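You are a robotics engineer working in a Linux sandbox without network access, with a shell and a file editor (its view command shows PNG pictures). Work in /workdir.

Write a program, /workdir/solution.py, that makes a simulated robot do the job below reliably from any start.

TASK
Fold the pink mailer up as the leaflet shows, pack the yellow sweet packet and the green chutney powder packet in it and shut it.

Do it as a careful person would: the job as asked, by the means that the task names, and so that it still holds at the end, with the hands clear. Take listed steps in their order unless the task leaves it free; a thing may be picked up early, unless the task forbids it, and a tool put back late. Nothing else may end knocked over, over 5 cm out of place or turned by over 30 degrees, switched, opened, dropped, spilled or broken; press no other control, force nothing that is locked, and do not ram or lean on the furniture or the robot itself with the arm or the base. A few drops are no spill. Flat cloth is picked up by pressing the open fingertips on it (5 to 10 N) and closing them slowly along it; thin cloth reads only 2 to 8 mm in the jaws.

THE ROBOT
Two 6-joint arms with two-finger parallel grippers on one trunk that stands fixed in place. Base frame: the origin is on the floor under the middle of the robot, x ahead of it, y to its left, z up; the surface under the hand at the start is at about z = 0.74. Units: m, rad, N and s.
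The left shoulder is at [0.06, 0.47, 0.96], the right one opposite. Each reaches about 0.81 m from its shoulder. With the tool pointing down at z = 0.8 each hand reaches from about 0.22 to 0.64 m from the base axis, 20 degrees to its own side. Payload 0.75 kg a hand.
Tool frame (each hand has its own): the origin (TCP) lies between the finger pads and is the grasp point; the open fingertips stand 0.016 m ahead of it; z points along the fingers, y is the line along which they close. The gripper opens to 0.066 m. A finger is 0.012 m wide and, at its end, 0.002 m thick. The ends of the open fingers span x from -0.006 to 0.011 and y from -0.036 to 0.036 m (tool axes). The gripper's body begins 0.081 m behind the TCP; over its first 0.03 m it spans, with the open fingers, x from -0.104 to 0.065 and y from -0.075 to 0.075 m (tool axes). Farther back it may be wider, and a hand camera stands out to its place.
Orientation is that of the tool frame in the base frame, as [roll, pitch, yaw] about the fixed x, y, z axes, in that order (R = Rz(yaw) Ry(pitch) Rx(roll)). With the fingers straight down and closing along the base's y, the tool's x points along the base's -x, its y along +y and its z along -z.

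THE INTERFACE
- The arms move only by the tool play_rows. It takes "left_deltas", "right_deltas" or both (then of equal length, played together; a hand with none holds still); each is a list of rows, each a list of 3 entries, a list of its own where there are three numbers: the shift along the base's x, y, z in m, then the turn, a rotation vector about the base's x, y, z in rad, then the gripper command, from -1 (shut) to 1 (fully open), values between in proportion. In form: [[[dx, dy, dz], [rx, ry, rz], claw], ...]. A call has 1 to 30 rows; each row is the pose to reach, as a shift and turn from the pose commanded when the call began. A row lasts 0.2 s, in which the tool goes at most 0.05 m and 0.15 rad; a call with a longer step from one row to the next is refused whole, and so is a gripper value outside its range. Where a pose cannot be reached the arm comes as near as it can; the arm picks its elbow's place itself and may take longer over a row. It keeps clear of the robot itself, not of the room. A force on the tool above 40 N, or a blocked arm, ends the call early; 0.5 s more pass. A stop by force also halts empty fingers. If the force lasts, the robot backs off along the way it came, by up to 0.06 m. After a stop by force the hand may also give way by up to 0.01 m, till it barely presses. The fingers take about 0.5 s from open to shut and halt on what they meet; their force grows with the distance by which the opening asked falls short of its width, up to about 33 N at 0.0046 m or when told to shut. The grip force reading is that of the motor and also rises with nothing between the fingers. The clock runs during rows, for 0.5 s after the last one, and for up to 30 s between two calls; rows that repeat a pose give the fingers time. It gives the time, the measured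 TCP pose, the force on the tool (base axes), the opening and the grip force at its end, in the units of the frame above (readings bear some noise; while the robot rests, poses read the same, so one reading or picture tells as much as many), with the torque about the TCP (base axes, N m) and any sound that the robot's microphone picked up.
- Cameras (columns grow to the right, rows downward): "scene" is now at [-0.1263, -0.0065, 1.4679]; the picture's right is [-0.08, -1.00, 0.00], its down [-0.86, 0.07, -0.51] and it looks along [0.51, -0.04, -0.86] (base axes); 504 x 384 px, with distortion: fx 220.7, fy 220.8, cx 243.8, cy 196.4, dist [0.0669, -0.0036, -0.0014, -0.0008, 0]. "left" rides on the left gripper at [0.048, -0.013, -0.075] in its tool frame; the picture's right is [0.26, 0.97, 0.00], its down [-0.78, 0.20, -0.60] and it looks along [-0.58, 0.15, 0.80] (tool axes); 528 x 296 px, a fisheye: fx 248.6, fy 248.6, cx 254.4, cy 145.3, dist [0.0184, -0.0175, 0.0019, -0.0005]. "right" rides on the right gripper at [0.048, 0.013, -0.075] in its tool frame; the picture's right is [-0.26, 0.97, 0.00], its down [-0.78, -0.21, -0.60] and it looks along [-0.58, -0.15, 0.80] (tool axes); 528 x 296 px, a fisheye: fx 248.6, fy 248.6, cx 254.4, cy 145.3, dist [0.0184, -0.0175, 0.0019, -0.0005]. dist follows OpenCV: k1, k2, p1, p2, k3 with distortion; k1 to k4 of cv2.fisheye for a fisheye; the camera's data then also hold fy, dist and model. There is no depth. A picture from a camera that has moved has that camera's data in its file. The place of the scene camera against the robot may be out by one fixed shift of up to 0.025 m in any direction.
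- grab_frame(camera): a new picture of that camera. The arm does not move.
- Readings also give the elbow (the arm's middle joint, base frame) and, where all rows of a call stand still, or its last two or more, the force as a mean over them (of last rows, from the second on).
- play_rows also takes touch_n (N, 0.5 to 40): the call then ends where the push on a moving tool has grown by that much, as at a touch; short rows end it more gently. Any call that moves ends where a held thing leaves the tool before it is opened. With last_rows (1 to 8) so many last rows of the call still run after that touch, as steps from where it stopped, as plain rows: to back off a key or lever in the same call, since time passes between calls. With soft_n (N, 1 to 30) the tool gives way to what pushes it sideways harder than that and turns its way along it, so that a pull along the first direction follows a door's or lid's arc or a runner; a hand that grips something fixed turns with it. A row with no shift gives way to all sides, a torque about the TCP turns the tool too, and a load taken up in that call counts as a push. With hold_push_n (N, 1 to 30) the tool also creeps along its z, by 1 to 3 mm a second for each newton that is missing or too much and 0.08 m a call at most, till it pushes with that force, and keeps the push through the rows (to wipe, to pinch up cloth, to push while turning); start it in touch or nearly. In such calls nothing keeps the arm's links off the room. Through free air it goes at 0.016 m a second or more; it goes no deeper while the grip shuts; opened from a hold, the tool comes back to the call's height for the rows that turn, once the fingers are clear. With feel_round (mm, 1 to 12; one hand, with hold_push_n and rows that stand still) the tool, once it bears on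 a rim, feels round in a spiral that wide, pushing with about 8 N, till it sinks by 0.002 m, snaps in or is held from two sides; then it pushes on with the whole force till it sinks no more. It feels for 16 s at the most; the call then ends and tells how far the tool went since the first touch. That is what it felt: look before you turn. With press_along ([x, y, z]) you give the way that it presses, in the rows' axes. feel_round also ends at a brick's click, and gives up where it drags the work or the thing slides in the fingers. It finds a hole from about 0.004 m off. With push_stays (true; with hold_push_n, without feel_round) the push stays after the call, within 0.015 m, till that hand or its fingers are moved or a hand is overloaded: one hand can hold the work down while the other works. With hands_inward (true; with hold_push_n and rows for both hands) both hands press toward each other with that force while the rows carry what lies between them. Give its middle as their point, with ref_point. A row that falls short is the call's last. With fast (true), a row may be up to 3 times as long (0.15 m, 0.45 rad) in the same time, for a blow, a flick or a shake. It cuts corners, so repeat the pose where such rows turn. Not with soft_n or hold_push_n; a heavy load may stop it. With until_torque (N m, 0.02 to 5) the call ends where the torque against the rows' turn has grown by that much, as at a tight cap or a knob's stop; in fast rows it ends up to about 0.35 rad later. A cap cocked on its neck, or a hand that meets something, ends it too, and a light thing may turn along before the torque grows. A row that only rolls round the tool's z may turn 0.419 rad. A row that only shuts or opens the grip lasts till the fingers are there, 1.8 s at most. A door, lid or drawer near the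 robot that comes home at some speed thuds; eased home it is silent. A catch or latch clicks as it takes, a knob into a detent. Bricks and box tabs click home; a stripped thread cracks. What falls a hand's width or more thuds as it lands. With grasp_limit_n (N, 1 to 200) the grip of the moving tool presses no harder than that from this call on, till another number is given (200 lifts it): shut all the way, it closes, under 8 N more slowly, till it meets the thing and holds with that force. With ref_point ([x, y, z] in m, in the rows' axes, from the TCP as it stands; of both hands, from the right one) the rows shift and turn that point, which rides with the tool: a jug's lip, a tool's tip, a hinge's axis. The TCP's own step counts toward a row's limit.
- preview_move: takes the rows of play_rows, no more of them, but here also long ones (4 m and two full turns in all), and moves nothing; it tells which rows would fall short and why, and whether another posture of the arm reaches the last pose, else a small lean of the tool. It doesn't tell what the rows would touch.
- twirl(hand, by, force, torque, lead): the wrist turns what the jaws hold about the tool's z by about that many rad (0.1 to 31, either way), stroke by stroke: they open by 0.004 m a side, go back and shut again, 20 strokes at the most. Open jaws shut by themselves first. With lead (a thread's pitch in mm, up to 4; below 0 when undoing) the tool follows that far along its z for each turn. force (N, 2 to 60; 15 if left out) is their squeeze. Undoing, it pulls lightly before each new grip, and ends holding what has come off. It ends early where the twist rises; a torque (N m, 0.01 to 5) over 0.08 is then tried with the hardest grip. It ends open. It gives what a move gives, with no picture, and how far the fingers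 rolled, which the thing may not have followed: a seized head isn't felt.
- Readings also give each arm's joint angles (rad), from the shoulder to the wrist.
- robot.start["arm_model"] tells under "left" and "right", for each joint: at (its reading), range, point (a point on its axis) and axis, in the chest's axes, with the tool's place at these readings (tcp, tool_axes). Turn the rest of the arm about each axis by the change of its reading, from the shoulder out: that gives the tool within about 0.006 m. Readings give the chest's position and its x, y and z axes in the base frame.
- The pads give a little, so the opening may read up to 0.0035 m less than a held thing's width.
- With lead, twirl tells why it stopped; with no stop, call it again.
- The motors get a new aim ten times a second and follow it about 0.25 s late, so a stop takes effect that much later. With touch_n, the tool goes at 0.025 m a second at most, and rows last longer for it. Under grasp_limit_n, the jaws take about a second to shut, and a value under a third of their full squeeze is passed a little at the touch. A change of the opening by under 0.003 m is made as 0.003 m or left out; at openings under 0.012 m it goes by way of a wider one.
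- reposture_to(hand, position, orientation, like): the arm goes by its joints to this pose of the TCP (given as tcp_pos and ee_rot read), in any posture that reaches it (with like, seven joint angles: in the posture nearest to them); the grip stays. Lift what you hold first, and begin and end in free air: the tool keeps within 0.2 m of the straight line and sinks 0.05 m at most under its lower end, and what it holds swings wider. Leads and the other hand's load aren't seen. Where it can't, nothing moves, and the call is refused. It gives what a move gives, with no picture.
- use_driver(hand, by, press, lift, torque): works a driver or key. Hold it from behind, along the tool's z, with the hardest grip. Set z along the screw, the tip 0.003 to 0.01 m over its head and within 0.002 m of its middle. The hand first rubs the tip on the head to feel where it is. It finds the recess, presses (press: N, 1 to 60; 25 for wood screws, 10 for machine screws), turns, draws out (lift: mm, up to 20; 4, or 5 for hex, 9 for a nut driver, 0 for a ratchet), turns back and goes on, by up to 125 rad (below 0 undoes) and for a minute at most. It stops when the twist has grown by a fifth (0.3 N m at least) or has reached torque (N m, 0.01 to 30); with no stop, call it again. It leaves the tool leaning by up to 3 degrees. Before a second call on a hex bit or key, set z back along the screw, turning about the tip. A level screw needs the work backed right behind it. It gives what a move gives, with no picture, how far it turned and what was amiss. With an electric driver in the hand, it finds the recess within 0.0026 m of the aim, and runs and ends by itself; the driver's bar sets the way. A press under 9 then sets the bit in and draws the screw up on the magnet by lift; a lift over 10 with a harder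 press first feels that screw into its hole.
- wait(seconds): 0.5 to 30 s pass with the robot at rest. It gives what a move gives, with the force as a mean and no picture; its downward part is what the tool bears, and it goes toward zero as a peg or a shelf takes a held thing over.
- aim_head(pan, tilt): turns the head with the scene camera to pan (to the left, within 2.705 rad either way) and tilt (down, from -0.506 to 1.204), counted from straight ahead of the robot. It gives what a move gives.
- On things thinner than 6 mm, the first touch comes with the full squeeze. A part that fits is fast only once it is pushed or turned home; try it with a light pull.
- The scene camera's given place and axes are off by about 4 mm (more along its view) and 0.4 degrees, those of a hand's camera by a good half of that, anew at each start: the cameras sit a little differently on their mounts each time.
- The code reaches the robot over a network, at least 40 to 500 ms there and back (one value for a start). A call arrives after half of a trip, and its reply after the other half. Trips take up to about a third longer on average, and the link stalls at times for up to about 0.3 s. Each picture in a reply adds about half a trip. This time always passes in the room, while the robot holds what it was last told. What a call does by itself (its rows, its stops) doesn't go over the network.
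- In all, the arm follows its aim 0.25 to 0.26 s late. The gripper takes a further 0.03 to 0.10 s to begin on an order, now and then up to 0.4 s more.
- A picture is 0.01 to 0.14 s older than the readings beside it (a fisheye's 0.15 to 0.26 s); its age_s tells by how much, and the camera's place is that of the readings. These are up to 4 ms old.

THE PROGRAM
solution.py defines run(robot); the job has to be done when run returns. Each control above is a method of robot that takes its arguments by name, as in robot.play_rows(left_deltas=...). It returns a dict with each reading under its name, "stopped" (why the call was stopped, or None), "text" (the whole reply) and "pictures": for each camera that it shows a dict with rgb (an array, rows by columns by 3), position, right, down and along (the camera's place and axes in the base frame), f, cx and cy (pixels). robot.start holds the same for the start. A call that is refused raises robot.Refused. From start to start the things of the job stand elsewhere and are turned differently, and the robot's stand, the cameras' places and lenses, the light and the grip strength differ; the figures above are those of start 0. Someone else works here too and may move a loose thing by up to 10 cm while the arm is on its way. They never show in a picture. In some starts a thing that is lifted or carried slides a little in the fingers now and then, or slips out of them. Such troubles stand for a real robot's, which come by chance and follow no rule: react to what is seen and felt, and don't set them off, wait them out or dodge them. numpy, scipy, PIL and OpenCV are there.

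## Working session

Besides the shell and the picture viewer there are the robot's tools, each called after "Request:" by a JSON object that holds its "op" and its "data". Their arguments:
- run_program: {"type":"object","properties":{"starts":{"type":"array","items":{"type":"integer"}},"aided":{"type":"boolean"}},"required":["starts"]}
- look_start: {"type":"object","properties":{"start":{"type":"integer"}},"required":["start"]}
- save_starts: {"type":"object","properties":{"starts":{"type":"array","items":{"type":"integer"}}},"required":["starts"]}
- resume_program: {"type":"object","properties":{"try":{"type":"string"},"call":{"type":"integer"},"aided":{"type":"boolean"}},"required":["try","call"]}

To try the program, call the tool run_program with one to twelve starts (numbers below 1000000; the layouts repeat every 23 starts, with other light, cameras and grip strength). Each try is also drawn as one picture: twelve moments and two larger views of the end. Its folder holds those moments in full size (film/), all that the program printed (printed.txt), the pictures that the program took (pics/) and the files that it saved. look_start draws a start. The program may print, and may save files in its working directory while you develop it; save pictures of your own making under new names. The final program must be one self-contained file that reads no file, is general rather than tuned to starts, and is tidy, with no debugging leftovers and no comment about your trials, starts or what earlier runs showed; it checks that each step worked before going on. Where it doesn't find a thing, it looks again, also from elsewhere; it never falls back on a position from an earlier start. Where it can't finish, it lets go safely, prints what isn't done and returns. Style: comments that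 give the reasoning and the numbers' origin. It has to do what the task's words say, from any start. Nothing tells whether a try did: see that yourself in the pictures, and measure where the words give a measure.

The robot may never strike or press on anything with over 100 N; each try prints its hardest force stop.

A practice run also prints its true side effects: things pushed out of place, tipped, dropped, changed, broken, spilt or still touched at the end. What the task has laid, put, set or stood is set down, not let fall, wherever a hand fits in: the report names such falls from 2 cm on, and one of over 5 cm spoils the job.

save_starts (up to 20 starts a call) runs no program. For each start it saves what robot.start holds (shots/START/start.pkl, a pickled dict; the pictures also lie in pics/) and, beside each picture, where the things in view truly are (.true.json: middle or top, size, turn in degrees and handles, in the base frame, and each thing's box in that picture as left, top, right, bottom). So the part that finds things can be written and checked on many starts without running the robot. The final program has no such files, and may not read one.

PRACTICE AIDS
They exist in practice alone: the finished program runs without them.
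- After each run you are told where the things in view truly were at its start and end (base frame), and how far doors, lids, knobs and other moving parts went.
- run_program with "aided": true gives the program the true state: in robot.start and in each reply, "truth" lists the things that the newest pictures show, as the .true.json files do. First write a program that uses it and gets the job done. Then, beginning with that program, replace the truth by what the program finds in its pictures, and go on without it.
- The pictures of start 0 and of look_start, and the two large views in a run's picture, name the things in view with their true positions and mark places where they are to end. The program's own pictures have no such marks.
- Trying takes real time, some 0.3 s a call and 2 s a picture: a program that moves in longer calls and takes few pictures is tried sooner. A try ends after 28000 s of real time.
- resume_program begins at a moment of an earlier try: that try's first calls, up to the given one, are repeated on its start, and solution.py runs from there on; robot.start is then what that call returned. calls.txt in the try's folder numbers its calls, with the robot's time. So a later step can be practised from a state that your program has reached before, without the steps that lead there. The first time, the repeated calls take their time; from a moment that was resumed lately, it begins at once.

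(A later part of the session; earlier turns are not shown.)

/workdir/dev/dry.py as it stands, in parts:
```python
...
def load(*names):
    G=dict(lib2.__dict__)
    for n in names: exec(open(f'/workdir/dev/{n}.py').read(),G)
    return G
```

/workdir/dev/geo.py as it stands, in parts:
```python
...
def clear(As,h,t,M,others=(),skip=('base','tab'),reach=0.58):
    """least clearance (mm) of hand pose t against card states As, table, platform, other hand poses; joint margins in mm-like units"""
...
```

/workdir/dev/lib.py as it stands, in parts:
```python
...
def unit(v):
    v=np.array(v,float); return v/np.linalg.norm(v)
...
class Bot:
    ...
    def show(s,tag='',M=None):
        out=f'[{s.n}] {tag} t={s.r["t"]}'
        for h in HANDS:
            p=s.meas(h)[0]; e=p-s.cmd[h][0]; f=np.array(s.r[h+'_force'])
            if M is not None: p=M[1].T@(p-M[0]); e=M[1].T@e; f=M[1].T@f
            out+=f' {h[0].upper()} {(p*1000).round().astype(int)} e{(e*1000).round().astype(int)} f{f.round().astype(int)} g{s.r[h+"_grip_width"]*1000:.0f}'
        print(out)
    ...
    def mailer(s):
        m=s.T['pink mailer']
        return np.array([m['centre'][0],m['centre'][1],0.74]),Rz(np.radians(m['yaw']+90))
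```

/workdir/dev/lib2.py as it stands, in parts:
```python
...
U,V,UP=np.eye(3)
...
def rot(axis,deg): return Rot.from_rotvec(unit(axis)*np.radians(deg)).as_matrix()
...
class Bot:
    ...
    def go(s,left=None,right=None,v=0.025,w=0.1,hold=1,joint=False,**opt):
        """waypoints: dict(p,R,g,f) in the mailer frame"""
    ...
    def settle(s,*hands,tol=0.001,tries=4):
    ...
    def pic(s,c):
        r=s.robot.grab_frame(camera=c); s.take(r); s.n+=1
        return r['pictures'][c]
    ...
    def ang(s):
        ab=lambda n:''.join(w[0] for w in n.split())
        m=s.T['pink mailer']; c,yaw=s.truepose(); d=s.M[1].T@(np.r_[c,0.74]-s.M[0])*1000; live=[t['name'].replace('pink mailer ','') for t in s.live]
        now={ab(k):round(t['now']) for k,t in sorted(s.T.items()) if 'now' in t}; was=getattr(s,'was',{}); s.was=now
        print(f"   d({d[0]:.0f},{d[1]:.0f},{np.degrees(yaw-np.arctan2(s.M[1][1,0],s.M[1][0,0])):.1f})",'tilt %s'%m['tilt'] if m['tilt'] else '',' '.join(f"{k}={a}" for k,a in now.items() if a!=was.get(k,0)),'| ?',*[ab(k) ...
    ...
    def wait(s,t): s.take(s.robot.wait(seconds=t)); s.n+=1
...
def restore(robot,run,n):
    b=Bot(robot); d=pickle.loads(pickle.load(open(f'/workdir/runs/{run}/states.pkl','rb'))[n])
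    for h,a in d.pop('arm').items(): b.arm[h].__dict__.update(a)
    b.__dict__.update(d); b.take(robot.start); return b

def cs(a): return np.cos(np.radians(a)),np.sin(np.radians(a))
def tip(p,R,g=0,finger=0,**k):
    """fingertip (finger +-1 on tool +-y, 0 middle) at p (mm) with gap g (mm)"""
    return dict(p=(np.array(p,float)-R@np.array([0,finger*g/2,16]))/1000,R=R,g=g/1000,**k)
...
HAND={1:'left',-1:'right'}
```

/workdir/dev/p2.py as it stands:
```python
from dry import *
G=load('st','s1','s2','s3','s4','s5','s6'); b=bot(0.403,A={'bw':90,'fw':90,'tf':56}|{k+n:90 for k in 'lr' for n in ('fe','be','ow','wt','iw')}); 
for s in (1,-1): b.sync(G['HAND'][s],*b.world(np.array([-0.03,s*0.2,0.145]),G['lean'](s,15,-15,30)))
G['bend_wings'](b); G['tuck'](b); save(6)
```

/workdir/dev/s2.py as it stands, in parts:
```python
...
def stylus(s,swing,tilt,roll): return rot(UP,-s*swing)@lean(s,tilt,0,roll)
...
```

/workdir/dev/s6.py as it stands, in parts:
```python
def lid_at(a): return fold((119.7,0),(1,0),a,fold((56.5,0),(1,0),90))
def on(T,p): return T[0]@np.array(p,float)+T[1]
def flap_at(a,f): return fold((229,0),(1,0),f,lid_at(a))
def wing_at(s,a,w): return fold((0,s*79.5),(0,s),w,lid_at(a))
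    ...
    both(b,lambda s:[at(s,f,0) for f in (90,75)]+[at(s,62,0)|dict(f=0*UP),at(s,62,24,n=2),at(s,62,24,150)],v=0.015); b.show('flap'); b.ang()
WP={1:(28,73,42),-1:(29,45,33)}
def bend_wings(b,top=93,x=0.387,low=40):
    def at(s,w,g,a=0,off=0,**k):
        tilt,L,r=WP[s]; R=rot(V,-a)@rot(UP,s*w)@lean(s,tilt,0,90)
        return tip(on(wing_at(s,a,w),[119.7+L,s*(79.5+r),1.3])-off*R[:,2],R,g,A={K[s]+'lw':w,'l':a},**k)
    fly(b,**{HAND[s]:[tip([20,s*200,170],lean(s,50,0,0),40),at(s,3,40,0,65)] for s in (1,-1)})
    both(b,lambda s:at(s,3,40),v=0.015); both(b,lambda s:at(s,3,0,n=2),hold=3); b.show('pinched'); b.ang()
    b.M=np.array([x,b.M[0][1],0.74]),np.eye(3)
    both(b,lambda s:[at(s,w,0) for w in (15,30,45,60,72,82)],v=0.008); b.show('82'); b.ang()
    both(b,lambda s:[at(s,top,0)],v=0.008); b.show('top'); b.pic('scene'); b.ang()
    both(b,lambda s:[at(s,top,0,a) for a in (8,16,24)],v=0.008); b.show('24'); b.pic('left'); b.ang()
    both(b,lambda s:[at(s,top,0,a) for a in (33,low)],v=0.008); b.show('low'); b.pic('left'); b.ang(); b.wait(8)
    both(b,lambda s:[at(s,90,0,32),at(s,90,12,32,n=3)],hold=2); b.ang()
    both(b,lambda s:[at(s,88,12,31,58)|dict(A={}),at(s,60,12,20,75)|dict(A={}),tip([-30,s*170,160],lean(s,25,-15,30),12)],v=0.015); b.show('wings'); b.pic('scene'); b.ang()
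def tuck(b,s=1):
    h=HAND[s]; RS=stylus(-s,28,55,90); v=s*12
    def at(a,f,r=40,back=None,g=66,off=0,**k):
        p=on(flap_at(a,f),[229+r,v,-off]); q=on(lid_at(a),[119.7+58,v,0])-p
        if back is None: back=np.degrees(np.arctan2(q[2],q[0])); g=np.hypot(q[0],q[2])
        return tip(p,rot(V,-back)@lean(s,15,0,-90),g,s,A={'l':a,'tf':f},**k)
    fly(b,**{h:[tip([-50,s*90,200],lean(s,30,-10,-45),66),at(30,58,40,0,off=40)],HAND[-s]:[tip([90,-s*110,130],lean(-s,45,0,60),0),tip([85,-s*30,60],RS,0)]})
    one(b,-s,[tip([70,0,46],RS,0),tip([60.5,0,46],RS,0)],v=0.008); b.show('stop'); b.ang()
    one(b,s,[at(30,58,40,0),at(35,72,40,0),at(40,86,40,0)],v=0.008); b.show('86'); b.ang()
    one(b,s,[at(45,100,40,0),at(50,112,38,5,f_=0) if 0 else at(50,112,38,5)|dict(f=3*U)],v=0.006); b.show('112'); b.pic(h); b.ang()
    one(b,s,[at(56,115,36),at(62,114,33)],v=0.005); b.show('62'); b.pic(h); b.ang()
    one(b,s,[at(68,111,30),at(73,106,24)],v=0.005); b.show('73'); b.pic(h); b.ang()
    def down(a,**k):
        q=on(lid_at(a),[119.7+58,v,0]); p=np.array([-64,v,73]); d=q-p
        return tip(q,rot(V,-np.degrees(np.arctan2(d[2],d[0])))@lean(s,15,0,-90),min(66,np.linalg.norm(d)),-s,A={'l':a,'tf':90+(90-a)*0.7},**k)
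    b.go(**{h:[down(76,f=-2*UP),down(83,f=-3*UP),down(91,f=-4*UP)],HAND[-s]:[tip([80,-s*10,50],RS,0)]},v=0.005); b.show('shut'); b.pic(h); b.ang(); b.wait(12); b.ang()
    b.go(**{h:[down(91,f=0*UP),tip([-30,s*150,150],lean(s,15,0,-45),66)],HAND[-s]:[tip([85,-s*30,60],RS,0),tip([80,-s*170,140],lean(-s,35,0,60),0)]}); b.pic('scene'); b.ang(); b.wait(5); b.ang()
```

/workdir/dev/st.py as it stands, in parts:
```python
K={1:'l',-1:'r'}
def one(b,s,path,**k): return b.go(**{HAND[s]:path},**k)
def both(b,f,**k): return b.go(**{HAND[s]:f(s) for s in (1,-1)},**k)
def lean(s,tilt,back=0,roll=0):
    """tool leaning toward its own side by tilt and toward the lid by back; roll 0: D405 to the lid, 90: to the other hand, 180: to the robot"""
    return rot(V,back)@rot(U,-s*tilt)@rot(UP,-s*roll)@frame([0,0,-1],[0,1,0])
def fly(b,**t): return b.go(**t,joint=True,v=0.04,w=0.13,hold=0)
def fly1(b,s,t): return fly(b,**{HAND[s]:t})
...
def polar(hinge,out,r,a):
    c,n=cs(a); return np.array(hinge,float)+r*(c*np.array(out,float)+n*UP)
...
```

Request:
{"op": "resume_program", "data": {"try": "046_start3", "call": 262, "aided": true}}

```text
start 3: the program ran to its end; ended at 684 s after 31 calls; force stops 0; side effects: none; picture: runs/049_start3/film.png
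truly, at the start (base frame, m): pink mailer middle [0.334, -0.015, 0.741], turned -90.0 degrees; yellow sweet packet middle [0.421, 0.314, 0.751], turned 158.0 degrees; pink mailer inside top [0.338, -0.015, 0.743], turned -90.0 degrees; green chutney powder packet middle [0.551, -0.204, 0.749], turned -39.0 degrees; pink mailer left wall top middle [0.334, 0.143, 0.741], turned to 0.0 degrees (shut 90.0, open 0.0); pink mailer left inner wall middle [0.334, 0.177, 0.741], turned to 0.0 degrees (shut 90.0, open 0.0); pink mailer left back ear middle [0.421, 0.098, 0.741], turned to 0.0 degrees (shut 90.0, open 0.0); pink mailer left outer wall middle [0.334, 0.108, 0.741], turned to -0.0 degrees (shut 90.0, open 0.0); pink mailer left lid wing middle [0.509, 0.088, 0.741], turned to 0.0 degrees (shut 90.0, open 0.0); pink mailer left front ear middle [0.248, 0.098, 0.741], turned to -0.0 degrees (shut 90.0, open 0.0); pink mailer back wall middle [0.423, -0.015, 0.741], turned to -0.0 degrees (shut 90.0, open 0.0); pink mailer lid middle [0.509, -0.015, 0.741], turned to -0.0 degrees (shut 90.0, open 0.0); pink mailer front wall middle [0.247, -0.015, 0.741], turned to 0.0 degrees (shut 90.0, open 0.0); pink mailer tuck flap middle [0.592, -0.015, 0.741], turned to -0.0 degrees (shut 90.0, open 0.0); pink mailer right back ear middle [0.421, -0.127, 0.741], turned to 0.0 degrees (shut 90.0, open 0.0); pink mailer right outer wall middle [0.334, -0.137, 0.741], turned to -0.0 degrees (shut 90.0, open 0.0)
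truly, at the end (base frame, m): pink mailer middle [0.325, 0.047, 0.741], turned -106.0 degrees; yellow sweet packet middle [0.339, 0.074, 0.754], turned -15.0 degrees; pink mailer inside top [0.329, 0.046, 0.743], turned -106.0 degrees; green chutney powder packet middle [0.327, 0.011, 0.752], turned 165.0 degrees; pink mailer left lid wing middle [0.373, 0.131, 0.852], turned to 52.3 degrees (shut 90.0, open 0.0); pink mailer left wall top middle [0.349, 0.131, 0.805], turned to 89.6 degrees (shut 90.0, open 0.0); pink mailer tuck flap middle [0.324, 0.048, 0.918], turned to 55.5 degrees (shut 90.0, open 0.0); pink mailer left outer wall middle [0.35, 0.135, 0.773], turned to 89.6 degrees (shut 90.0, open 0.0); pink mailer left inner wall middle [0.348, 0.128, 0.774], turned to 89.7 degrees (shut 90.0, open 0.0); pink mailer lid middle [0.364, 0.036, 0.857], turned to 16.2 degrees (shut 90.0, open 0.0); pink mailer right lid wing middle [0.322, -0.049, 0.852], turned to 52.4 degrees (shut 90.0, open 0.0); pink mailer back wall middle [0.38, 0.032, 0.773], turned to 90.4 degrees (shut 90.0, open 0.0); pink mailer front wall middle [0.271, 0.062, 0.773], turned to 89.5 degrees (shut 90.0, open 0.0); pink mailer right wall top middle [0.302, -0.037, 0.805], turned to 88.9 degrees (shut 90.0, open 0.0); pink mailer right outer wall middle [0.301, -0.041, 0.773], turned to 89.6 degrees (shut 90.0, open 0.0); leaflet middle [0.748, 0.076, 0.873], turned -91.0 degrees
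truly, parts that move: pink mailer left wall top turns from 90 (shut) to 0 (open) degrees: 0 at the start, 0 to 89.8 on the way, 89.6 at the end; pink mailer left inner wall turns from 90 (shut) to 0 (open) degrees: 0 at the start, 0 to 89.7 on the way, 89.7 at the end; pink mailer left back ear turns from 90 (shut) to 0 (open) degrees: 0 at the start, 0 to 89.5 on the way, 89.5 at the end; pink mailer left outer wall turns from 90 (shut) to 0 (open) degrees: -0 at the start, -0 to 89.6 on the way, 89.6 at the end; pink mailer left lid wing turns from 90 (shut) to 0 (open) degrees: 0 at the start, 0 to 91.7 on the way, 52.3 at the end; pink mailer left front ear turns from 90 (shut) to 0 (open) degrees: -0 at the start, -0 to 89.5 on the way, 89.5 at the end; pink mailer back wall turns from 90 (shut) to 0 (open) degrees: -0 at the start, -0 to 91.2 on the way, 90.4 at the end; pink mailer lid turns from 90 (shut) to 0 (open) degrees: -0 at the start, -1 to 37.5 on the way, 16.2 at the end
[265] pinched L [ 55.9 121. 137.1] e[ 1.5 -0.4 -0.5] f[-1 2 0] g2 R [ 54.6 -111.9 110.3] e[-0.2 0.5 0.7] f[-3 -3 1] g2
   d(1,1,-0.6)  llw=3 l=-1 rlw=2 tf=55 | ?
[266] 82 L [ 14.3 85.1 137.4] e[-0.7 -0.3 -0.1] f[-2 3 1] g2 R [ 23.6 -82.9 110.3] e[-0.3 1.2 0.7] f[-2 -2 1] g2
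   d(1,0,0.6)  llw=80 rlw=81 | ?
[267] top L [ 12.7 77.4 137.5] e[-1.9 0.1 -0. ] f[-2 3 0] g2 R [ 22.6 -75.6 110.5] e[-0.9 2.2 1. ] f[-2 -3 -1] g2
   d(0,1,0.6)  llw=91 rlw=92 | ?
[269] 24 L [-12. 76.1 114.2] e[-0.5 -1.2 0. ] f[0 0 1] g2 R [ 7.4 -76.7 93.4] e[-0.7 1. 1.1] f[-1 0 2] g2
   d(3,0,0.6)  l=22 rlw=93 | ?
[271] low L [-22.5 75.9 93.2] e[ 0. -1.4 -0.3] f[ 2 -1 1] g2 R [ 1.4 -77.2 78.3] e[-0.9 0.6 0.5] f[ 1 -1 3] g2
   d(3,0,0.6)  llw=92 l=38 rlw=92 | ?
   d(3,0,0.6)  llw=81 l=22 rlw=81 | ?
[275] wings L [-29.6 169.6 160.5] e[ 0.3 -0.4 0.5] f[-2 0 0] g12 R [ -29.5 -170.4 163. ] e[ 0.5 -0.4 3. ] f[-1 0 -1] g12
   d(-4,4,-4.0)  llw=53 rlw=53 | ?
[278] stop L [ -4. 13.6 202.4] e[-0.4 1.6 0.5] f[-3 4 0] g66 R [60.3 1.5 47.8] e[-0.3 1.4 1.8] f[ 6 3 -2] g0
   d(0,0,0.0)  bw=91 l=18 | ?
[279] 86 L [ -9.3 12.5 130.5] e[4.6 0.6 4.7] f[2 0 3] g66 R [60.2 1.4 47.8] e[-0.3 1.3 1.8] f[ 5 4 -3] g0
   d(-8,0,1.7)  llw=52 l=19 | ?
[280] 112 L [ 7.1 18.7 106.4] e[14.4 6.7 4.5] f[ 3 -4 0] g66 R [60.1 1.5 47.9] e[-0.4 1.4 1.9] f[ 5 3 -2] g0
   d(-10,0,2.3)  bw=90 l=16 tf=58 | ?
  >> ['stopped in row 6 (left hand): the held thing left the tool; the commanded pose is now the measured one']
[284] 62 L [ -2.2 16.9 100.4] e[16.6 4.9 12.4] f[ 1 -1 0] g51 R [60.2 1.6 48. ] e[-0.4 1.6 2. ] f[0 1 0] g0
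   d(-23,-1,1.7)  l=14 tf=72 | ?
[286] 73 L [-3.1 16.9 94.4] e[21.1 4.9 16.8] f[-1 3 6] g53 R [60.2 1.6 48. ] e[-0.4 1.6 2. ] f[0 1 0] g0
   d(-24,-1,1.1)  bw=91 l=15 tf=78 | ?
[288] shut L [-10.8 14.2 93.6] e[22. 2.3 24.7] f[-1 7 20] g65 R [ 81.4 -12. 42. ] e[ 1.3 -2. -8. ] f[-4 -1 1] g0
   d(-32,-2,0.6)  l=5 rlw=52 tf=80 | ?
   d(-32,-2,0.6)   | ?
   d(-61,34,-11.7)  bw=90 l=16 tf=56 | ?
   d(-61,34,-11.7)   | ?
```

```bash
cd /workdir
python3 - <<'E'
s=open('/workdir/dev/s6.py').read()
a=s.index('WP={')
s=s[:a]+'''WP={1:(28,73,42),-1:(29,45,33)}
def on_wing(s,w,g,a=0,off=0,**k):
    tilt,L,r=WP[s]; R=rot(V,-a)@rot(UP,s*w)@lean(s,tilt,0,90)
    return tip(on(wing_at(s,a,w),[119.7+L,s*(79.5+r),1.3])-off*R[:,2],R,g,A={} if off else {K[s]+'lw':w,'l':a},**k)
def bend_wings(b,top=93,x=0.387,low=40):
    at=on_wing
    fly(b,**{HAND[s]:[tip([20,s*200,170],lean(s,50,0,0),40),at(s,3,40,0,65)] for s in (1,-1)})
    both(b,lambda s:at(s,3,40),v=0.015); both(b,lambda s:at(s,3,0,n=2),hold=3); b.show('pinched'); b.ang()
    b.M=np.array([x,b.M[0][1],0.74]),np.eye(3)
    both(b,lambda s:[at(s,w,0) for w in (15,30,45,60,72,82)],v=0.008); b.show('82'); b.ang()
    both(b,lambda s:[at(s,top,0)],v=0.008); b.show('top'); b.pic('scene'); b.ang()
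    both(b,lambda s:[at(s,top,0,a) for a in (8,16,24)],v=0.008); b.show('24'); b.pic('left'); b.ang()
    both(b,lambda s:[at(s,top,0,a) for a in (33,low)],v=0.008); b.show('low'); b.pic('left'); b.ang()
def tuck(b,s=-1):
    h=HAND[s]; RS=stylus(-s,28,55,90); v=s*6
    def at(a,f,r=40,back=None,g=66,off=0,push=0):
        T=flap_at(a,f); p=on(T,[229+r,v,-off]); q=on(lid_at(a),[119.7+58,v,0])-p
        if back is None: back=np.degrees(np.arctan2(q[2],q[0])); g=np.hypot(q[0],q[2])
        return tip(p,rot(V,-back)@lean(s,15,0,-90),g,s,A={'l':a,'tf':f},f=push*T[0][:,2])
    b.go(**{h:[on_wing(s,89,0,40),on_wing(s,89,12,40,n=3)],HAND[-s]:[on_wing(-s,89,0,40),on_wing(-s,89,0,41,f=-1.5*UP)]},hold=2); b.ang()
    one(b,s,[on_wing(s,88,12,40,60),on_wing(s,60,12,25,85)],v=0.015,hold=0)
    one(b,-s,[on_wing(-s,89,0,46)],v=0.008,hold=0); b.show('46'); b.ang()
    fly1(b,s,[tip([-30,s*150,180],lean(s,25,-15,0),66),at(44,56,40,0,off=40)]); b.pic(h); b.ang()
    one(b,s,[at(44,56,40,0,off=8),at(44,60,40,0,push=1)],v=0.01); b.show('on flap'); b.ang()
    one(b,-s,[on_wing(-s,89,12,46,f=0*UP,n=3)],hold=2); b.ang()
    one(b,-s,[on_wing(-s,88,12,44,40),on_wing(-s,55,12,30,70)],v=0.015,hold=0); b.pic(h); b.ang(); b.mailer()
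    fly1(b,-s,[tip([40,-s*160,130],lean(-s,40,0,40),0),tip([90,-s*110,100],lean(-s,45,0,60),0),tip([82,-s*30,60],RS,0)])
    one(b,-s,[tip([70,-s*4,46],RS,0),tip([61,-s*4,46],RS,0)],v=0.008); b.show('stop'); b.ang()
    def move(tag,*P):
        b.go(**{h:list(P),HAND[-s]:[dict(f=-max(0,p['f'][0]-0.7)*U) for p in P]},v=0.005); b.show(tag); b.pic(h); b.ang()
    move('86',at(45,72,40,0,push=1.5),at(45,86,40,0,push=2.2))
    move('112',at(47,100,40,0,push=3),at(50,112,38,5,push=3.7))
    move('62',at(56,115,36)|dict(f=3*U-2*UP),at(62,114,33)|dict(f=3*U-2*UP))
    move('73',at(68,111,30)|dict(f=3*U-2*UP),at(73,106,24)|dict(f=2*U-2*UP))
    def down(a,**k):
        q=on(lid_at(a),[119.7+58,v,0]); p=np.array([-64,v,73]); d=q-p
        return tip(q,rot(V,-np.degrees(np.arctan2(d[2],d[0])))@lean(s,15,0,-90),min(66,np.linalg.norm(d)),-s,A={'l':a,'tf':90+(90-a)*0.7},**k)
    b.go(**{h:[down(76,f=-2*UP),down(83,f=-3*UP),down(91,f=-4*UP)],HAND[-s]:[tip([80,-s*14,50],RS,0,f=0*U)]},v=0.005); b.show('shut'); b.pic(h); b.ang(); b.wait(12); b.ang()
    b.go(**{h:[down(91,f=0*UP),tip([-30,v,130],lean(s,15,0,-90),66),tip([-30,s*150,150],lean(s,15,0,-45),66)],HAND[-s]:[tip([82,-s*30,60],RS,0),tip([80,-s*170,140],lean(-s,35,0,60),0)]}); b.pic('scene'); b.ang(); b.wait(5); b.ang()
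'''
open('/workdir/dev/s6.py','w').write(s)
E
cd dev; sed -i "s/^G\['bend_wings'\](b);/b.on=False; G['bend_wings'](b); b.on=True;/" p2.py; python3 p2.py; cd ..;  cat > dev/r.py <<'E'
def run(robot):
    b=restore(robot,'049_start3',271); tuck(b)
E
./mk lib2 st s1 s2 s3 s4 s5 s6 r
```

```text
  LR rail/rail:11
  LR rail/rail:11
  LR rail/rail:13
  L[-41 80 89] mot/PLAT:17 wr/PLAT:8
-- 46
~  L[-41 80 89] mot/PLAT:17 wr/PLAT:8
~  L[-41 80 89] mot/PLAT:17 wr/PLAT:8
~  L[-41 80 89] mot/PLAT:17 wr/PLAT:8
~  L[-41 80 89] mot/PLAT:17 wr/PLAT:8
  L[-41 80 89] mot/PLAT:17 wr/PLAT:8
~  L[-41 80 89] mot/PLAT:17 wr/PLAT:8
~  L[-41 80 89] mot/PLAT:17 wr/PLAT:8
~  L[-41 80 89] mot/PLAT:17 wr/PLAT:8
~  L[-41 80 89] mot/PLAT:17 wr/PLAT:8
  L[-41 80 89] mot/PLAT:17 wr/PLAT:8
  L[-41 80 89] mot/PLAT:17 wr/PLAT:8
  L[-41 80 89] mot/PLAT:17 wr/PLAT:8
-- on flap
  L[-41 80 89] f-/tf:-4 mot/PLAT:17 wr/PLAT:8
  L[-78 82 105] cam/PLAT:17
-- stop
-- 86
-- 112
-- 62
-- 73
  L[86 26 59] d576 q5=1.0 q6=1.3 q7=-1.9 
  L[86 26 59] d576 q5=1.0 q6=1.3 q7=-1.9 
  L[86 26 59] d576 q5=1.0 q6=1.3 q7=-1.9 
-- shut
```

```bash
cd /workdir; python3 - <<'E'
s=open('/workdir/dev/s6.py').read()
s=s.replace("    one(b,-s,[on_wing(-s,89,0,46)],v=0.008,hold=0); b.show('46'); b.ang()\n","    b.show('one off'); b.ang()\n")
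s=s.replace("at(44,56,40,0","at(39,56,40,0").replace("at(44,60,40,0","at(39,58,40,0").replace("on_wing(-s,89,12,46,","on_wing(-s,89,10,41,").replace("on_wing(-s,88,12,44,40)","on_wing(-s,88,10,41,40)").replace("at(45,72,40,0","at(42,72,40,0")
open('/workdir/dev/s6.py','w').write(s)
E
./mk lib2 st s1 s2 s3 s4 s5 s6 r
```

```text
(no output)
```

Request:
{"op": "resume_program", "data": {"try": "049_start3", "call": 271, "aided": true}}

```text
start 3: the program ran to its end; ended at 690 s after 28 calls; force stops 0; side effects: none; picture: runs/050_start3/film.png
truly, at the start (base frame, m): pink mailer middle [0.334, -0.015, 0.741], turned -90.0 degrees; yellow sweet packet middle [0.421, 0.314, 0.751], turned 158.0 degrees; pink mailer inside top [0.338, -0.015, 0.743], turned -90.0 degrees; green chutney powder packet middle [0.551, -0.204, 0.749], turned -39.0 degrees; pink mailer left wall top middle [0.334, 0.143, 0.741], turned to 0.0 degrees (shut 90.0, open 0.0); pink mailer left inner wall middle [0.334, 0.177, 0.741], turned to 0.0 degrees (shut 90.0, open 0.0); pink mailer left back ear middle [0.421, 0.098, 0.741], turned to 0.0 degrees (shut 90.0, open 0.0); pink mailer left outer wall middle [0.334, 0.108, 0.741], turned to -0.0 degrees (shut 90.0, open 0.0); pink mailer left lid wing middle [0.509, 0.088, 0.741], turned to 0.0 degrees (shut 90.0, open 0.0); pink mailer left front ear middle [0.248, 0.098, 0.741], turned to -0.0 degrees (shut 90.0, open 0.0); pink mailer back wall middle [0.423, -0.015, 0.741], turned to -0.0 degrees (shut 90.0, open 0.0); pink mailer lid middle [0.509, -0.015, 0.741], turned to -0.0 degrees (shut 90.0, open 0.0); pink mailer front wall middle [0.247, -0.015, 0.741], turned to 0.0 degrees (shut 90.0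, open 0.0); pink mailer tuck flap middle [0.592, -0.015, 0.741], turned to -0.0 degrees (shut 90.0, open 0.0); pink mailer right back ear middle [0.421, -0.127, 0.741], turned to 0.0 degrees (shut 90.0, open 0.0); pink mailer right outer wall middle [0.334, -0.137, 0.741], turned to -0.0 degrees (shut 90.0, open 0.0)
truly, at the end (base frame, m): pink mailer middle [0.372, 0.006, 0.741], turned -89.0 degrees; yellow sweet packet middle [0.378, 0.038, 0.754], turned 1.0 degrees; pink mailer inside top [0.376, 0.006, 0.743], turned -89.0 degrees; green chutney powder packet middle [0.384, -0.027, 0.752], turned -179.0 degrees; pink mailer right lid wing middle [0.375, -0.075, 0.833], turned to 87.4 degrees (shut 90.0, open 0.0); pink mailer right wall top middle [0.373, -0.082, 0.805], turned to 88.9 degrees (shut 90.0, open 0.0); pink mailer right outer wall middle [0.373, -0.085, 0.773], turned to 89.5 degrees (shut 90.0, open 0.0); pink mailer right inner wall middle [0.373, -0.078, 0.774], turned to 90.4 degrees (shut 90.0, open 0.0); pink mailer right front ear middle [0.341, -0.082, 0.772], turned to 89.5 degrees (shut 90.0, open 0.0); pink mailer left lid wing middle [0.373, 0.086, 0.833], turned to 87.3 degrees (shut 90.0, open 0.0); pink mailer right back ear middle [0.404, -0.081, 0.771], turned to 89.5 degrees (shut 90.0, open 0.0); pink mailer tuck flap middle [0.332, 0.005, 0.878], turned to 74.6 degrees (shut 90.0, open 0.0); pink mailer left wall top middle [0.37, 0.093, 0.805], turned to 89.8 degrees (shut 90.0, open 0.0); pink mailer lid middle [0.392, 0.006, 0.847], turned to 38.0 degrees (shut 90.0, open 0.0); pink mailer left outer wall middle [0.37, 0.097, 0.773], turned to 89.5 degrees (shut 90.0, open 0.0); pink mailer left inner wall middle [0.37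, 0.09, 0.774], turned to 89.6 degrees (shut 90.0, open 0.0)
truly, parts that move: pink mailer left wall top turns from 90 (shut) to 0 (open) degrees: 0 at the start, 0 to 89.8 on the way, 89.8 at the end; pink mailer left inner wall turns from 90 (shut) to 0 (open) degrees: 0 at the start, 0 to 89.6 on the way, 89.6 at the end; pink mailer left back ear turns from 90 (shut) to 0 (open) degrees: 0 at the start, 0 to 89.5 on the way, 89.5 at the end; pink mailer left outer wall turns from 90 (shut) to 0 (open) degrees: -0 at the start, -0 to 89.6 on the way, 89.5 at the end; pink mailer left lid wing turns from 90 (shut) to 0 (open) degrees: 0 at the start, 0 to 91.7 on the way, 87.3 at the end; pink mailer left front ear turns from 90 (shut) to 0 (open) degrees: -0 at the start, -0 to 89.5 on the way, 89.5 at the end; pink mailer back wall turns from 90 (shut) to 0 (open) degrees: -0 at the start, -0 to 91.2 on the way, 91.2 at the end; pink mailer lid turns from 90 (shut) to 0 (open) degrees: -0 at the start, -1 to 52.9 on the way, 38 at the end
   d(3,0,0.6)  llw=88 l=39 rlw=88 | ?
[273] one off L [-23.1 78.8 91.6] e[ 0. -1.4 -0.4] f[1 0 3] g2 R [ -51.2 -115.7 147. ] e[0.9 0.9 1.5] f[ 1 2 -2] g12
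   d(3,0,0.6)   | ?
   d(3,0,0.6)  bw=91 | ?
[276] on flap L [-23.1 78.8 91.6] e[ 0. -1.4 -0.4] f[1 0 3] g2 R [-19.7 -6.1 146.3] e[-0.6 -0.1 0.4] f[-1 0 1] g66
   d(3,0,0.6)   | ?
   d(3,0,0.6)  llw=87 l=38 tf=56 | ?
   d(3,0,0.6)  rlw=87 | ?
[282] stop L [61.5 4.2 47.4] e[0.4 0.2 1.4] f[ 6 -4 -2] g0 R [-22. -6.4 145.5] e[ 0.1 -0.6 -0.4] f[-1 -1 1] g66
   d(0,0,0.0)  tf=58 | ?
[283] 86 L [59.4 2.9 46.5] e[-1.7 -1. 0.4] f[ 3 -1 -2] g0 R [-14.7 -6.7 118.5] e[ 4.1 -0.7 2. ] f[-1 1 3] g66
   d(0,0,0.0)  l=39 rlw=88 tf=94 | ?
[285] 112 L [57.4 2.5 47.9] e[-3.8 -1.4 1.8] f[1 2 1] g0 R [ 5. -9.4 108.6] e[12.3 -3.4 6.7] f[1 3 2] g66
   d(-2,-1,0.6)  l=38 tf=128 | ?
[287] 62 L [56.4 -1.8 51.7] e[-4.9 -5.6 5.6] f[ 3 -1 -2] g0 R [ -1.5 -12.1 97.8] e[17.3 -6.2 9.9] f[3 3 3] g51
   d(-3,-2,0.6)  l=35 rlw=87 tf=132 | ?
[289] 73 L [56.7 -2.1 51.6] e[-4.6 -5.9 5.5] f[2 0 1] g0 R [ -2.1 -12.1 96.1] e[22.1 -6.1 18.5] f[ 1 -4 7] g52
   d(-3,-2,0.6)  l=36 tf=130 | ?
  >> ['stopped in row 7 (right hand): the held thing left the tool; the commanded pose is now the measured one']
[294] shut L [80.9 14. 50.2] e[0.9 0. 0.1] f[0 0 0] g0 R [-19.2 -6.3 87.5] e[13.6 -0.3 18.5] f[-3 -8 19] g63
   d(-15,2,-0.0)  llw=88 l=52 rlw=88 tf=128 | ?
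   d(-15,2,-0.0)   | ?
   d(-18,1,0.6)  llw=87 l=38 rlw=87 tf=75 | ?
   d(-18,1,0.6)   | ?
```

```bash
cd /workdir
python3 - <<'E'
s=open('/workdir/dev/s6.py').read()
a=s.index('def tuck')
s=s[:a]+'''def touch(T,p,R,off=0,**k):
    n=T[0][:,2]; return tip(on(T,[*p,-off-6*abs(n@R[:,0])-2*abs(n@R[:,1])]),R,0,**k)
def tuck(b,s=-1):
    h=HAND[s]; o=HAND[-s]; RB=stylus(s,-24,58,0); RA=lean(-s,35,5,30)
    def flap(a,f,push=0,r=38,off=0): T=flap_at(a,f); return touch(T,[229+r,0],RB,off,f=push*T[0][:,2],A={'l':a,'tf':f})
    def lid(a,push=0,against=0,off=0):
        c,n=cs(a); return touch(lid_at(a),[119.7+72,0],RA,off,f=-against*U-max(0,push-against*c)/n*UP,A={'l':a})
    b.go(**{h:[on_wing(s,89,0,40),on_wing(s,89,12,40,n=3)],o:[on_wing(-s,89,0,40),on_wing(-s,89,0,41,f=-1.5*UP)]},hold=2); b.ang()
    one(b,s,[on_wing(s,88,12,40,60),on_wing(s,60,12,25,85)],v=0.015,hold=0)
    fly1(b,s,[tip([-30,s*150,180],lean(s,25,-15,0),0),flap(39,56,off=30)]); b.pic(h); b.ang()
    one(b,s,[flap(39,56,off=8),flap(39,60,1)],v=0.01); b.show('on flap'); b.ang()
    one(b,-s,[on_wing(-s,89,10,41,f=0*UP,n=3)],hold=2)
    one(b,-s,[on_wing(-s,88,10,41,40),on_wing(-s,55,12,30,70)],v=0.015,hold=0); b.pic(h); b.ang(); b.mailer()
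    fly1(b,-s,[tip([-20,-s*150,160],lean(-s,25,-10,20),0),tip([20,-s*40,170],RA,0),lid(39,off=25)])
    one(b,-s,[lid(39,off=2)],v=0.008); b.show('on lid'); b.ang()
    def move(tag,*P):
        F=[flap(*p) for p in P]; b.go(**{h:F,o:[lid(p[0],3.2,f['f'][0]) for p,f in zip(P,F)]},v=0.005); b.show(tag); b.pic(h); b.ang()
    move('85',(41,60,1),(45,70,1.5),(50,85,2.3))
    move('112',(53,100,3),(54,112,3.6)); b.settle(h,o); b.show('settled'); b.ang()
    move('62',(58,113,3.6),(63,113,3.6))
    move('68',(68,109,3.5))
    b.go(**{h:[flap(69,97,0,36,4),tip([-85,s*30,100],RB,0)],o:[lid(70,3.5,0.5),lid(74,4,0.5)]},v=0.008); b.show('74'); b.pic(h); b.ang()
    one(b,-s,[lid(80,4.5)|dict(A={'l':80,'tf':92}),lid(86,5),lid(91,7)],v=0.005); b.show('shut'); b.pic(h); b.ang(); b.wait(12); b.ang()
    b.go(**{o:[lid(90),lid(90,off=50),tip([-20,-s*170,140],RA,0)],h:[dict(),dict(),tip([-40,s*170,140],lean(s,35,5,30),0)]}); b.pic('scene'); b.ang(); b.wait(5); b.ang()
'''
open('/workdir/dev/s6.py','w').write(s)
E
cd dev; python3 p2.py; cd ..; ./mk lib2 st s1 s2 s3 s4 s5 s6 r
```

```text
  LR rail/rail:11
  LR rail/rail:11
  LR rail/rail:13
~  R[-66 -34 213] d369 q5=1.6 q6=0.4 q7=-0.4 
~  R[-61 -18 206] d370 q5=2.0 q6=0.3 q7=-0.7 
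  R[-59 -12 188] d370 q5=2.4 q6=0.2 q7=-1.0 
  R[-57 -12 166] d367 q5=2.6 q6=0.3 q7=-1.1 
  R[-56 -12 156] d367 q5=2.6 q6=0.3 q7=-1.2  LR rail/f-:24
-- on flap
  L[-38 80 98] f-/tf:-4 LR rail/f-:24
  L[-75 82 112] cam/PLAT:18
-- on lid
  R[-59 -12 152] d365 q5=2.7 q6=0.3 q7=-1.2 
  R[-63 -12 139] d361 q5=2.7 q6=0.3 q7=-1.3 
  R[-64 -12 121] d360 q5=2.8 q6=0.4 q7=-1.3 
-- 85
-- 112
-- settled
-- 62
-- 68
  R[-91 -42 109] d320 q5=2.9 q6=0.5 q7=-1.4 
-- 74
-- shut
  R[-90 -42 109] d320 q5=2.9 q6=0.5 q7=-1.4 
  R[-90 -42 109] d320 q5=2.9 q6=0.5 q7=-1.4 
```

```bash
cd /workdir; sed -i 's/RB=stylus(s,-24,58,0); RA=lean(-s,35,5,30)/RB=lean(s,12,-17,-45); RA=lean(-s,42,12,30)/' dev/s6.py; cd dev; python3 p2.py; cd ..; ./mk lib2 st s1 s2 s3 s4 s5 s6 r
```

```text
  LR rail/rail:11
  LR rail/rail:11
  LR rail/rail:13
  LR d405/cam:14
  LR d405/cam:10
  LR d405/cam:10
-- on flap
  L[-38 80 98] f-/tf:-4 LR d405/cam:10
  L[-75 82 112] cam/PLAT:18 LR d405/cam:16
~  LR rail/rail:21
~  LR rail/rail:19
~  LR rail/rail:14
  LR rail/rail:15
  LR rail/rail:13
-- on lid
  LR rail/rail:12
  LR rail/rail:7
  LR rail/rail:4
-- 85
  LR rail/rail:3
  LR rail/rail:0
-- 112
-- settled
  LR rail/rail:0
  R[-55 -3 92] f+/l:-4 LR rail/rail:2
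-- 62
  R[-58 -3 83] f+/l:-5 f+/tf:-4 LR rail/rail:4
-- 68
  LR rail/rail:3
-- 74
-- shut
  LR rail/rail:22
```

```bash
cd /workdir/dev; cat > p7.py <<'E'
from dry import *
G=load('st','s1','s2','s3','s4','s5','s6'); globals().update(G); M=geo.MM(0.387); s=-1
A0={'bw':90,'fw':90,'llw':89,'rlw':89}|{k+n:90 for k in 'lr' for n in ('fe','be','ow','wt','iw')}
St=lambda a,f:A0|{'l':a,'tf':f}
flap=lambda a,f,R:touch(flap_at(a,f),[229+38,0],R); lid=lambda a,R:touch(lid_at(a),[119.7+72,0],R)
for xb,xa in (((12,-24,-90),(45,15,60)),((12,-24,-80),(48,15,90)),((15,-24,90),(48,15,90)),((15,-20,0),(50,20,90)),((10,-25,-75),(40,20,0))):
    RB=lean(s,*xb); RA=lean(-s,*xa)
    o=[geo.clear([St(39,58)],'right',flap(39,58,RB),M,[('left',on_wing(1,89,0,41))],skip=('tf',))]
    for a,f in ((41,60),(54,112),(68,109)):
        o+=[geo.clear([St(a,f)],'right',flap(a,f,RB),M,[('left',lid(a,RA))],skip=('tf','l')),geo.clear([St(a,f)],'left',lid(a,RA),M,skip=('l',))]
    o+=[geo.clear([St(68,109)],'right',flap(68,109,RB),M)]
    print(xb,xa,[(round(c),n) for c,n in o])
E
python3 p7.py
```

```text
(12, -24, -90) (45, 15, 60) [(-3, 'cam/OTHER'), (2, 'q7'), (8, 'f-/tf'), (0, 'q7'), (15, 'f-/tf'), (-3, 'q7'), (21, 'f-/tf'), (-3, 'q7')]
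(12, -24, -80) (48, 15, 90) [(-3, 'cam/OTHER'), (11, 'q7'), (9, 'f-/tf'), (8, 'q7'), (13, 'f-/tf'), (3, 'f-/fw'), (18, 'f-/tf'), (0, 'f+/tf')]
(15, -24, 90) (48, 15, 90) [(5, 'd405/OTHER'), (29, 'rail/OTHER'), (9, 'f-/tf'), (10, 'd405/OTHER'), (13, 'f-/tf'), (3, 'f+/fw'), (18, 'f-/tf'), (0, 'f-/tf')]
(15, -20, 0) (50, 20, 90) [(-7, 'rail/OTHER'), (23, 'rail/OTHER'), (10, 'f-/tf'), (6, 'rail/OTHER'), (14, 'f-/tf'), (2, 'f+/fw'), (19, 'f-/tf'), (1, 'f-/tf')]
(10, -25, -75) (40, 20, 0) [(-7, 'cam/OTHER'), (14, 'q7'), (13, 'f+/tf'), (4, 'rail/OTHER'), (19, 'f+/tf'), (1, 'rail/OTHER'), (22, 'f-/tf'), (0, 'f+/tf')]
```

```bash
cd /workdir; sed -i 's/RB=lean(s,12,-17,-45); RA=lean(-s,42,12,30)/RB=lean(s,16,-24,90); RA=lean(-s,48,15,90)/; s/tip(\[-30,s\*150,180\],lean(s,25,-15,0),0),flap/tip([-30,s*150,180],lean(s,25,-15,60),0),flap/' dev/s6.py; cd dev; python3 p2.py; cd ..; ./mk lib2 st s1 s2 s3 s4 s5 s6 r
```

```text
  LR rail/rail:11
  LR rail/rail:11
  LR rail/rail:13
  LR d405/d405:16
-- on flap
  L[-38 80 98] f-/tf:-4 LR d405/d405:16
  L[-75 82 112] cam/PLAT:18 LR d405/d405:12
  LR d405/d405:8
~  LR d405/d405:24
-- on lid
-- 85
  LR rail/d405:23
-- 112
-- settled
  LR rail/d405:22
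  LR rail/d405:20
-- 62
  LR rail/d405:19
-- 68
-- 74
-- shut
```

Request:
{"op": "resume_program", "data": {"try": "049_start3", "call": 271, "aided": true}}

```text
start 3: the program ran to its end; ended at 689 s after 30 calls; force stops 0; side effects: none; picture: runs/051_start3/film.png
truly, at the start (base frame, m): pink mailer middle [0.334, -0.015, 0.741], turned -90.0 degrees; yellow sweet packet middle [0.421, 0.314, 0.751], turned 158.0 degrees; pink mailer inside top [0.338, -0.015, 0.743], turned -90.0 degrees; green chutney powder packet middle [0.551, -0.204, 0.749], turned -39.0 degrees; pink mailer left wall top middle [0.334, 0.143, 0.741], turned to 0.0 degrees (shut 90.0, open 0.0); pink mailer left inner wall middle [0.334, 0.177, 0.741], turned to 0.0 degrees (shut 90.0, open 0.0); pink mailer left back ear middle [0.421, 0.098, 0.741], turned to 0.0 degrees (shut 90.0, open 0.0); pink mailer left outer wall middle [0.334, 0.108, 0.741], turned to -0.0 degrees (shut 90.0, open 0.0); pink mailer left lid wing middle [0.509, 0.088, 0.741], turned to 0.0 degrees (shut 90.0, open 0.0); pink mailer left front ear middle [0.248, 0.098, 0.741], turned to -0.0 degrees (shut 90.0, open 0.0); pink mailer back wall middle [0.423, -0.015, 0.741], turned to -0.0 degrees (shut 90.0, open 0.0); pink mailer lid middle [0.509, -0.015, 0.741], turned to -0.0 degrees (shut 90.0, open 0.0); pink mailer front wall middle [0.247, -0.015, 0.741], turned to 0.0 degrees (shut 90.0, open 0.0); pink mailer tuck flap middle [0.592, -0.015, 0.741], turned to -0.0 degrees (shut 90.0, open 0.0); pink mailer right back ear middle [0.421, -0.127, 0.741], turned to 0.0 degrees (shut 90.0, open 0.0); pink mailer right outer wall middle [0.334, -0.137, 0.741], turned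 to -0.0 degrees (shut 90.0, open 0.0)
truly, at the end (base frame, m): pink mailer middle [0.411, 0.006, 0.741], turned -85.0 degrees; yellow sweet packet middle [0.413, 0.037, 0.754], turned 5.0 degrees; pink mailer inside top [0.415, 0.006, 0.743], turned -85.0 degrees; green chutney powder packet middle [0.423, -0.025, 0.752], turned -176.0 degrees; pink mailer left wall top middle [0.404, 0.093, 0.805], turned to 89.8 degrees (shut 90.0, open 0.0); pink mailer left lid wing middle [0.4, 0.085, 0.8], turned to 88.6 degrees (shut 90.0, open 0.0); pink mailer right wall top middle [0.418, -0.082, 0.805], turned to 88.9 degrees (shut 90.0, open 0.0); pink mailer right lid wing middle [0.412, -0.074, 0.8], turned to 88.6 degrees (shut 90.0, open 0.0); pink mailer left outer wall middle [0.403, 0.097, 0.773], turned to 89.6 degrees (shut 90.0, open 0.0); pink mailer left front ear middle [0.373, 0.091, 0.771], turned to 89.5 degrees (shut 90.0, open 0.0); pink mailer left inner wall middle [0.404, 0.089, 0.774], turned to 89.6 degrees (shut 90.0, open 0.0); pink mailer right outer wall middle [0.418, -0.085, 0.773], turned to 89.6 degrees (shut 90.0, open 0.0); pink mailer right inner wall middle [0.417, -0.078, 0.774], turned to 90.4 degrees (shut 90.0, open 0.0); pink mailer tuck flap middle [0.337, 0.0, 0.827], turned to 45.6 degrees (shut 90.0, open 0.0); pink mailer lid middle [0.414, 0.006, 0.822], turned to 70.0 degrees (shut 90.0, open 0.0); pink mailer front wall middle [0.355, 0.001, 0.773], turned to 91.1 degrees (shut 90.0, open 0.0)
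truly, parts that move: pink mailer left wall top turns from 90 (shut) to 0 (open) degrees: 0 at the start, 0 to 89.8 on the way, 89.8 at the end; pink mailer left inner wall turns from 90 (shut) to 0 (open) degrees: 0 at the start, 0 to 89.6 on the way, 89.6 at the end; pink mailer left back ear turns from 90 (shut) to 0 (open) degrees: 0 at the start, 0 to 0 on the way, 0 at the end; pink mailer left outer wall turns from 90 (shut) to 0 (open) degrees: -0 at the start, -0 to 89.6 on the way, 89.6 at the end; pink mailer left lid wing turns from 90 (shut) to 0 (open) degrees: 0 at the start, 0 to 91.7 on the way, 88.6 at the end; pink mailer left front ear turns from 90 (shut) to 0 (open) degrees: -0 at the start, -0 to 89.5 on the way, 89.5 at the end; pink mailer back wall turns from 90 (shut) to 0 (open) degrees: -0 at the start, -0 to 91.2 on the way, 91.2 at the end; pink mailer lid turns from 90 (shut) to 0 (open) degrees: -0 at the start, -0 to 87 on the way, 70 at the end
   d(3,0,0.6)  llw=88 l=39 rlw=88 | ?
   d(3,0,0.0)  bw=91 | ?
[276] on flap L [-23.1 78.7 91.5] e[-0. -1.5 -0.6] f[0 0 2] g2 R [-48.7 -1.7 146.3] e[ 1.7 -1.8 -0.6] f[0 0 2] g0
   d(3,0,0.0)  tf=57 | ?
   d(3,0,0.0)  llw=87 l=38 tf=58 | ?
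[281] on lid L [ 19.1 -0.6 126.9] e[ 1.6 -0.6 1.4] f[ 4 -3 -2] g0 R [-51. -1.9 146.3] e[ 2.3 -2. -0.6] f[0 1 2] g0
   d(0,0,0.0)   | ?
[282] 85 L [ 1.7 -2.6 116.8] e[-3.6 -2.6 1.2] f[ 5 -2 1] g0 R [-56. -1.5 110.1] e[ 0.6 -1.5 -0.4] f[-3 -1 3] g0
   d(0,0,0.0)  llw=88 l=50 tf=87 | ?
[284] 112 L [-10.8 -8.7 118.3] e[-12.7 -8.7 6.4] f[ 4 -2 3] g0 R [-35.5 -6.2 93.4] e[ 9.4 -6.3 0.6] f[-6 -4 2] g0
   d(14,-1,5.1)  l=59 tf=104 | ?
[289] settled L [ -2.5 -0.4 110.7] e[-4.4 -0.3 -1.2] f[-2 2 2] g0 R [-42.4 -0.2 93.8] e[ 2.5 -0.2 0.9] f[0 1 2] g0
   d(18,1,4.6)  fw=89 l=62 tf=82 | ?
[290] 62 L [-12.9 -2.8 99.4] e[-8. -2.8 -3.2] f[1 1 4] g0 R [-43.9 -0.9 77.5] e[ 3.5 -0.9 1. ] f[-2 1 1] g0
   d(21,1,4.6)  llw=89 l=71 rlw=89 tf=78 | ?
[292] 68 L [-16.2 -2.8 92.4] e[-8.2 -2.8 -4.6] f[2 0 3] g0 R [-45.7 -1.2 69.4] e[ 4.9 -1.3 1.7] f[0 1 2] g0
   d(21,1,4.6)  l=76 tf=73 | ?
[294] 74 L [-3.4 5.7 82.1] e[ 7.6 5.7 -7.8] f[ 1 -1 4] g0 R [-83.9 -29.5 100.8] e[1.1 0.5 0.8] f[ 2 4 -1] g0
   d(21,1,4.6)  l=81 tf=58 | ?
[296] shut L [-1.9 3.3 73.5] e[13.6 3.3 4. ] f[ 0 0 15] g0 R [-83.9 -29.5 100.8] e[1. 0.5 0.8] f[ 2 3 -1] g0
   d(21,1,4.6)  fw=91 l=86 tf=42 | ?
   d(21,1,4.6)  l=87 tf=39 | ?
   d(21,1,4.6)  l=70 tf=46 | ?
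   d(21,1,4.6)   | ?
```

```bash
cd /workdir
python3 - <<'E'
s=open('/workdir/dev/s6.py').read()
a=s.index('    def lid(a,push'); z=s.index('    b.go(**{h:[on_wing(s,89,0,40)')
s=s[:a]+'''    def lid(a,push=0,against=0,off=0):
        heel=np.array([59.5,0,55]); d=polar([0,0,0],U,1,90+a); c=on(lid_at(a),[119.7,0,-4.5])-heel; q=c+d*(np.sqrt(66**2-c@c+(c@d)**2)-c@d)
        R=rot(V,np.degrees(np.arctan2(q[2],-q[0])))@lean(-s,50,0,90)
        return tip(heel+off*unit([q[2],0,-q[0]]),R,66,-s,f=-against*U-push*cs(a)[1]*UP,A={'l':a})
'''+s[z:]
s=s.replace("tip([20,-s*40,170],RA,0),lid(39,off=25)","tip([50,-s*130,140],RA,66),lid(39,off=30)")
s=s.replace("one(b,-s,[lid(39,off=2)],v=0.008)","one(b,-s,[lid(39,off=1)],v=0.008)").replace("lid(p[0],3.2,","lid(p[0],2.6,")
s=s.replace("move('112',(53,100,3),(54,112,3.6))","move('112',(52,100,2.8),(53,113,3.2))").replace("(58,113,3.6),(63,113,3.6)","(58,113,3.1),(63,113,3.1)").replace("(68,109,3.5)","(68,109,2.5)")
s=s.replace("o:[lid(70,3.5,0.5),lid(74,4,0.5)]","o:[lid(70,3,0),lid(74,3.5,0)]").replace("tip([-20,-s*170,140],RA,0)],h:","tip([20,-s*170,140],RA,66)],h:")
open('/workdir/dev/s6.py','w').write(s)
E
cd dev; python3 p2.py; cd ..; ./mk lib2 st s1 s2 s3 s4 s5 s6 r
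```

```text
  LR rail/rail:11
  LR rail/rail:11
  LR rail/rail:13
  LR d405/d405:16
-- on flap
  L[-38 80 98] f-/tf:-4 LR d405/d405:16
  L[-75 82 112] cam/PLAT:18 LR d405/d405:12
  LR d405/d405:8
~  LR d405/d405:24
  !reach left 2 [ 0.5348  1.3234  0.4697  1.2244  1.581  -0.6672]
~  L[ 91 26 119] d586 q5=1.2 q6=1.5 q7=-0.9 
  L[ 77 12 104] d600 q5=1.2 q6=1.6 q7=-0.7 
  L[52 12 89] d580 q5=1.2 q6=1.5 q7=-0.8 
-- on lid
  L[50 12 88] d577 q5=1.2 q6=1.5 q7=-0.9 
-- 85
-- 112
-- settled
-- 62
-- 68
-- 74
-- shut
```

```bash
cd /workdir; sed -i 's/@lean(-s,50,0,90)/@lean(-s,58,0,90)/; s/heel+off\*unit(\[q\[2\],0,-q\[0\]\])/heel-off*R[:,2]/; s/lid(39,off=30)/lid(39,off=40)/; s/tip(\[50,-s\*130,140\],RA,66)/tip([30,-s*130,140],RA,66)/' dev/s6.py; cd dev; python3 p2.py; cd ..; ./mk lib2 st s1 s2 s3 s4 s5 s6 r
```

```text
  LR rail/rail:11
  LR rail/rail:11
  LR rail/rail:13
  LR d405/d405:16
-- on flap
  L[-38 80 98] f-/tf:-4 LR d405/d405:16
  L[-75 82 112] cam/PLAT:18 LR d405/d405:12
  LR d405/d405:8
~  LR d405/d405:24
-- on lid
-- 85
-- 112
-- settled
-- 62
-- 68
-- 74
-- shut
```

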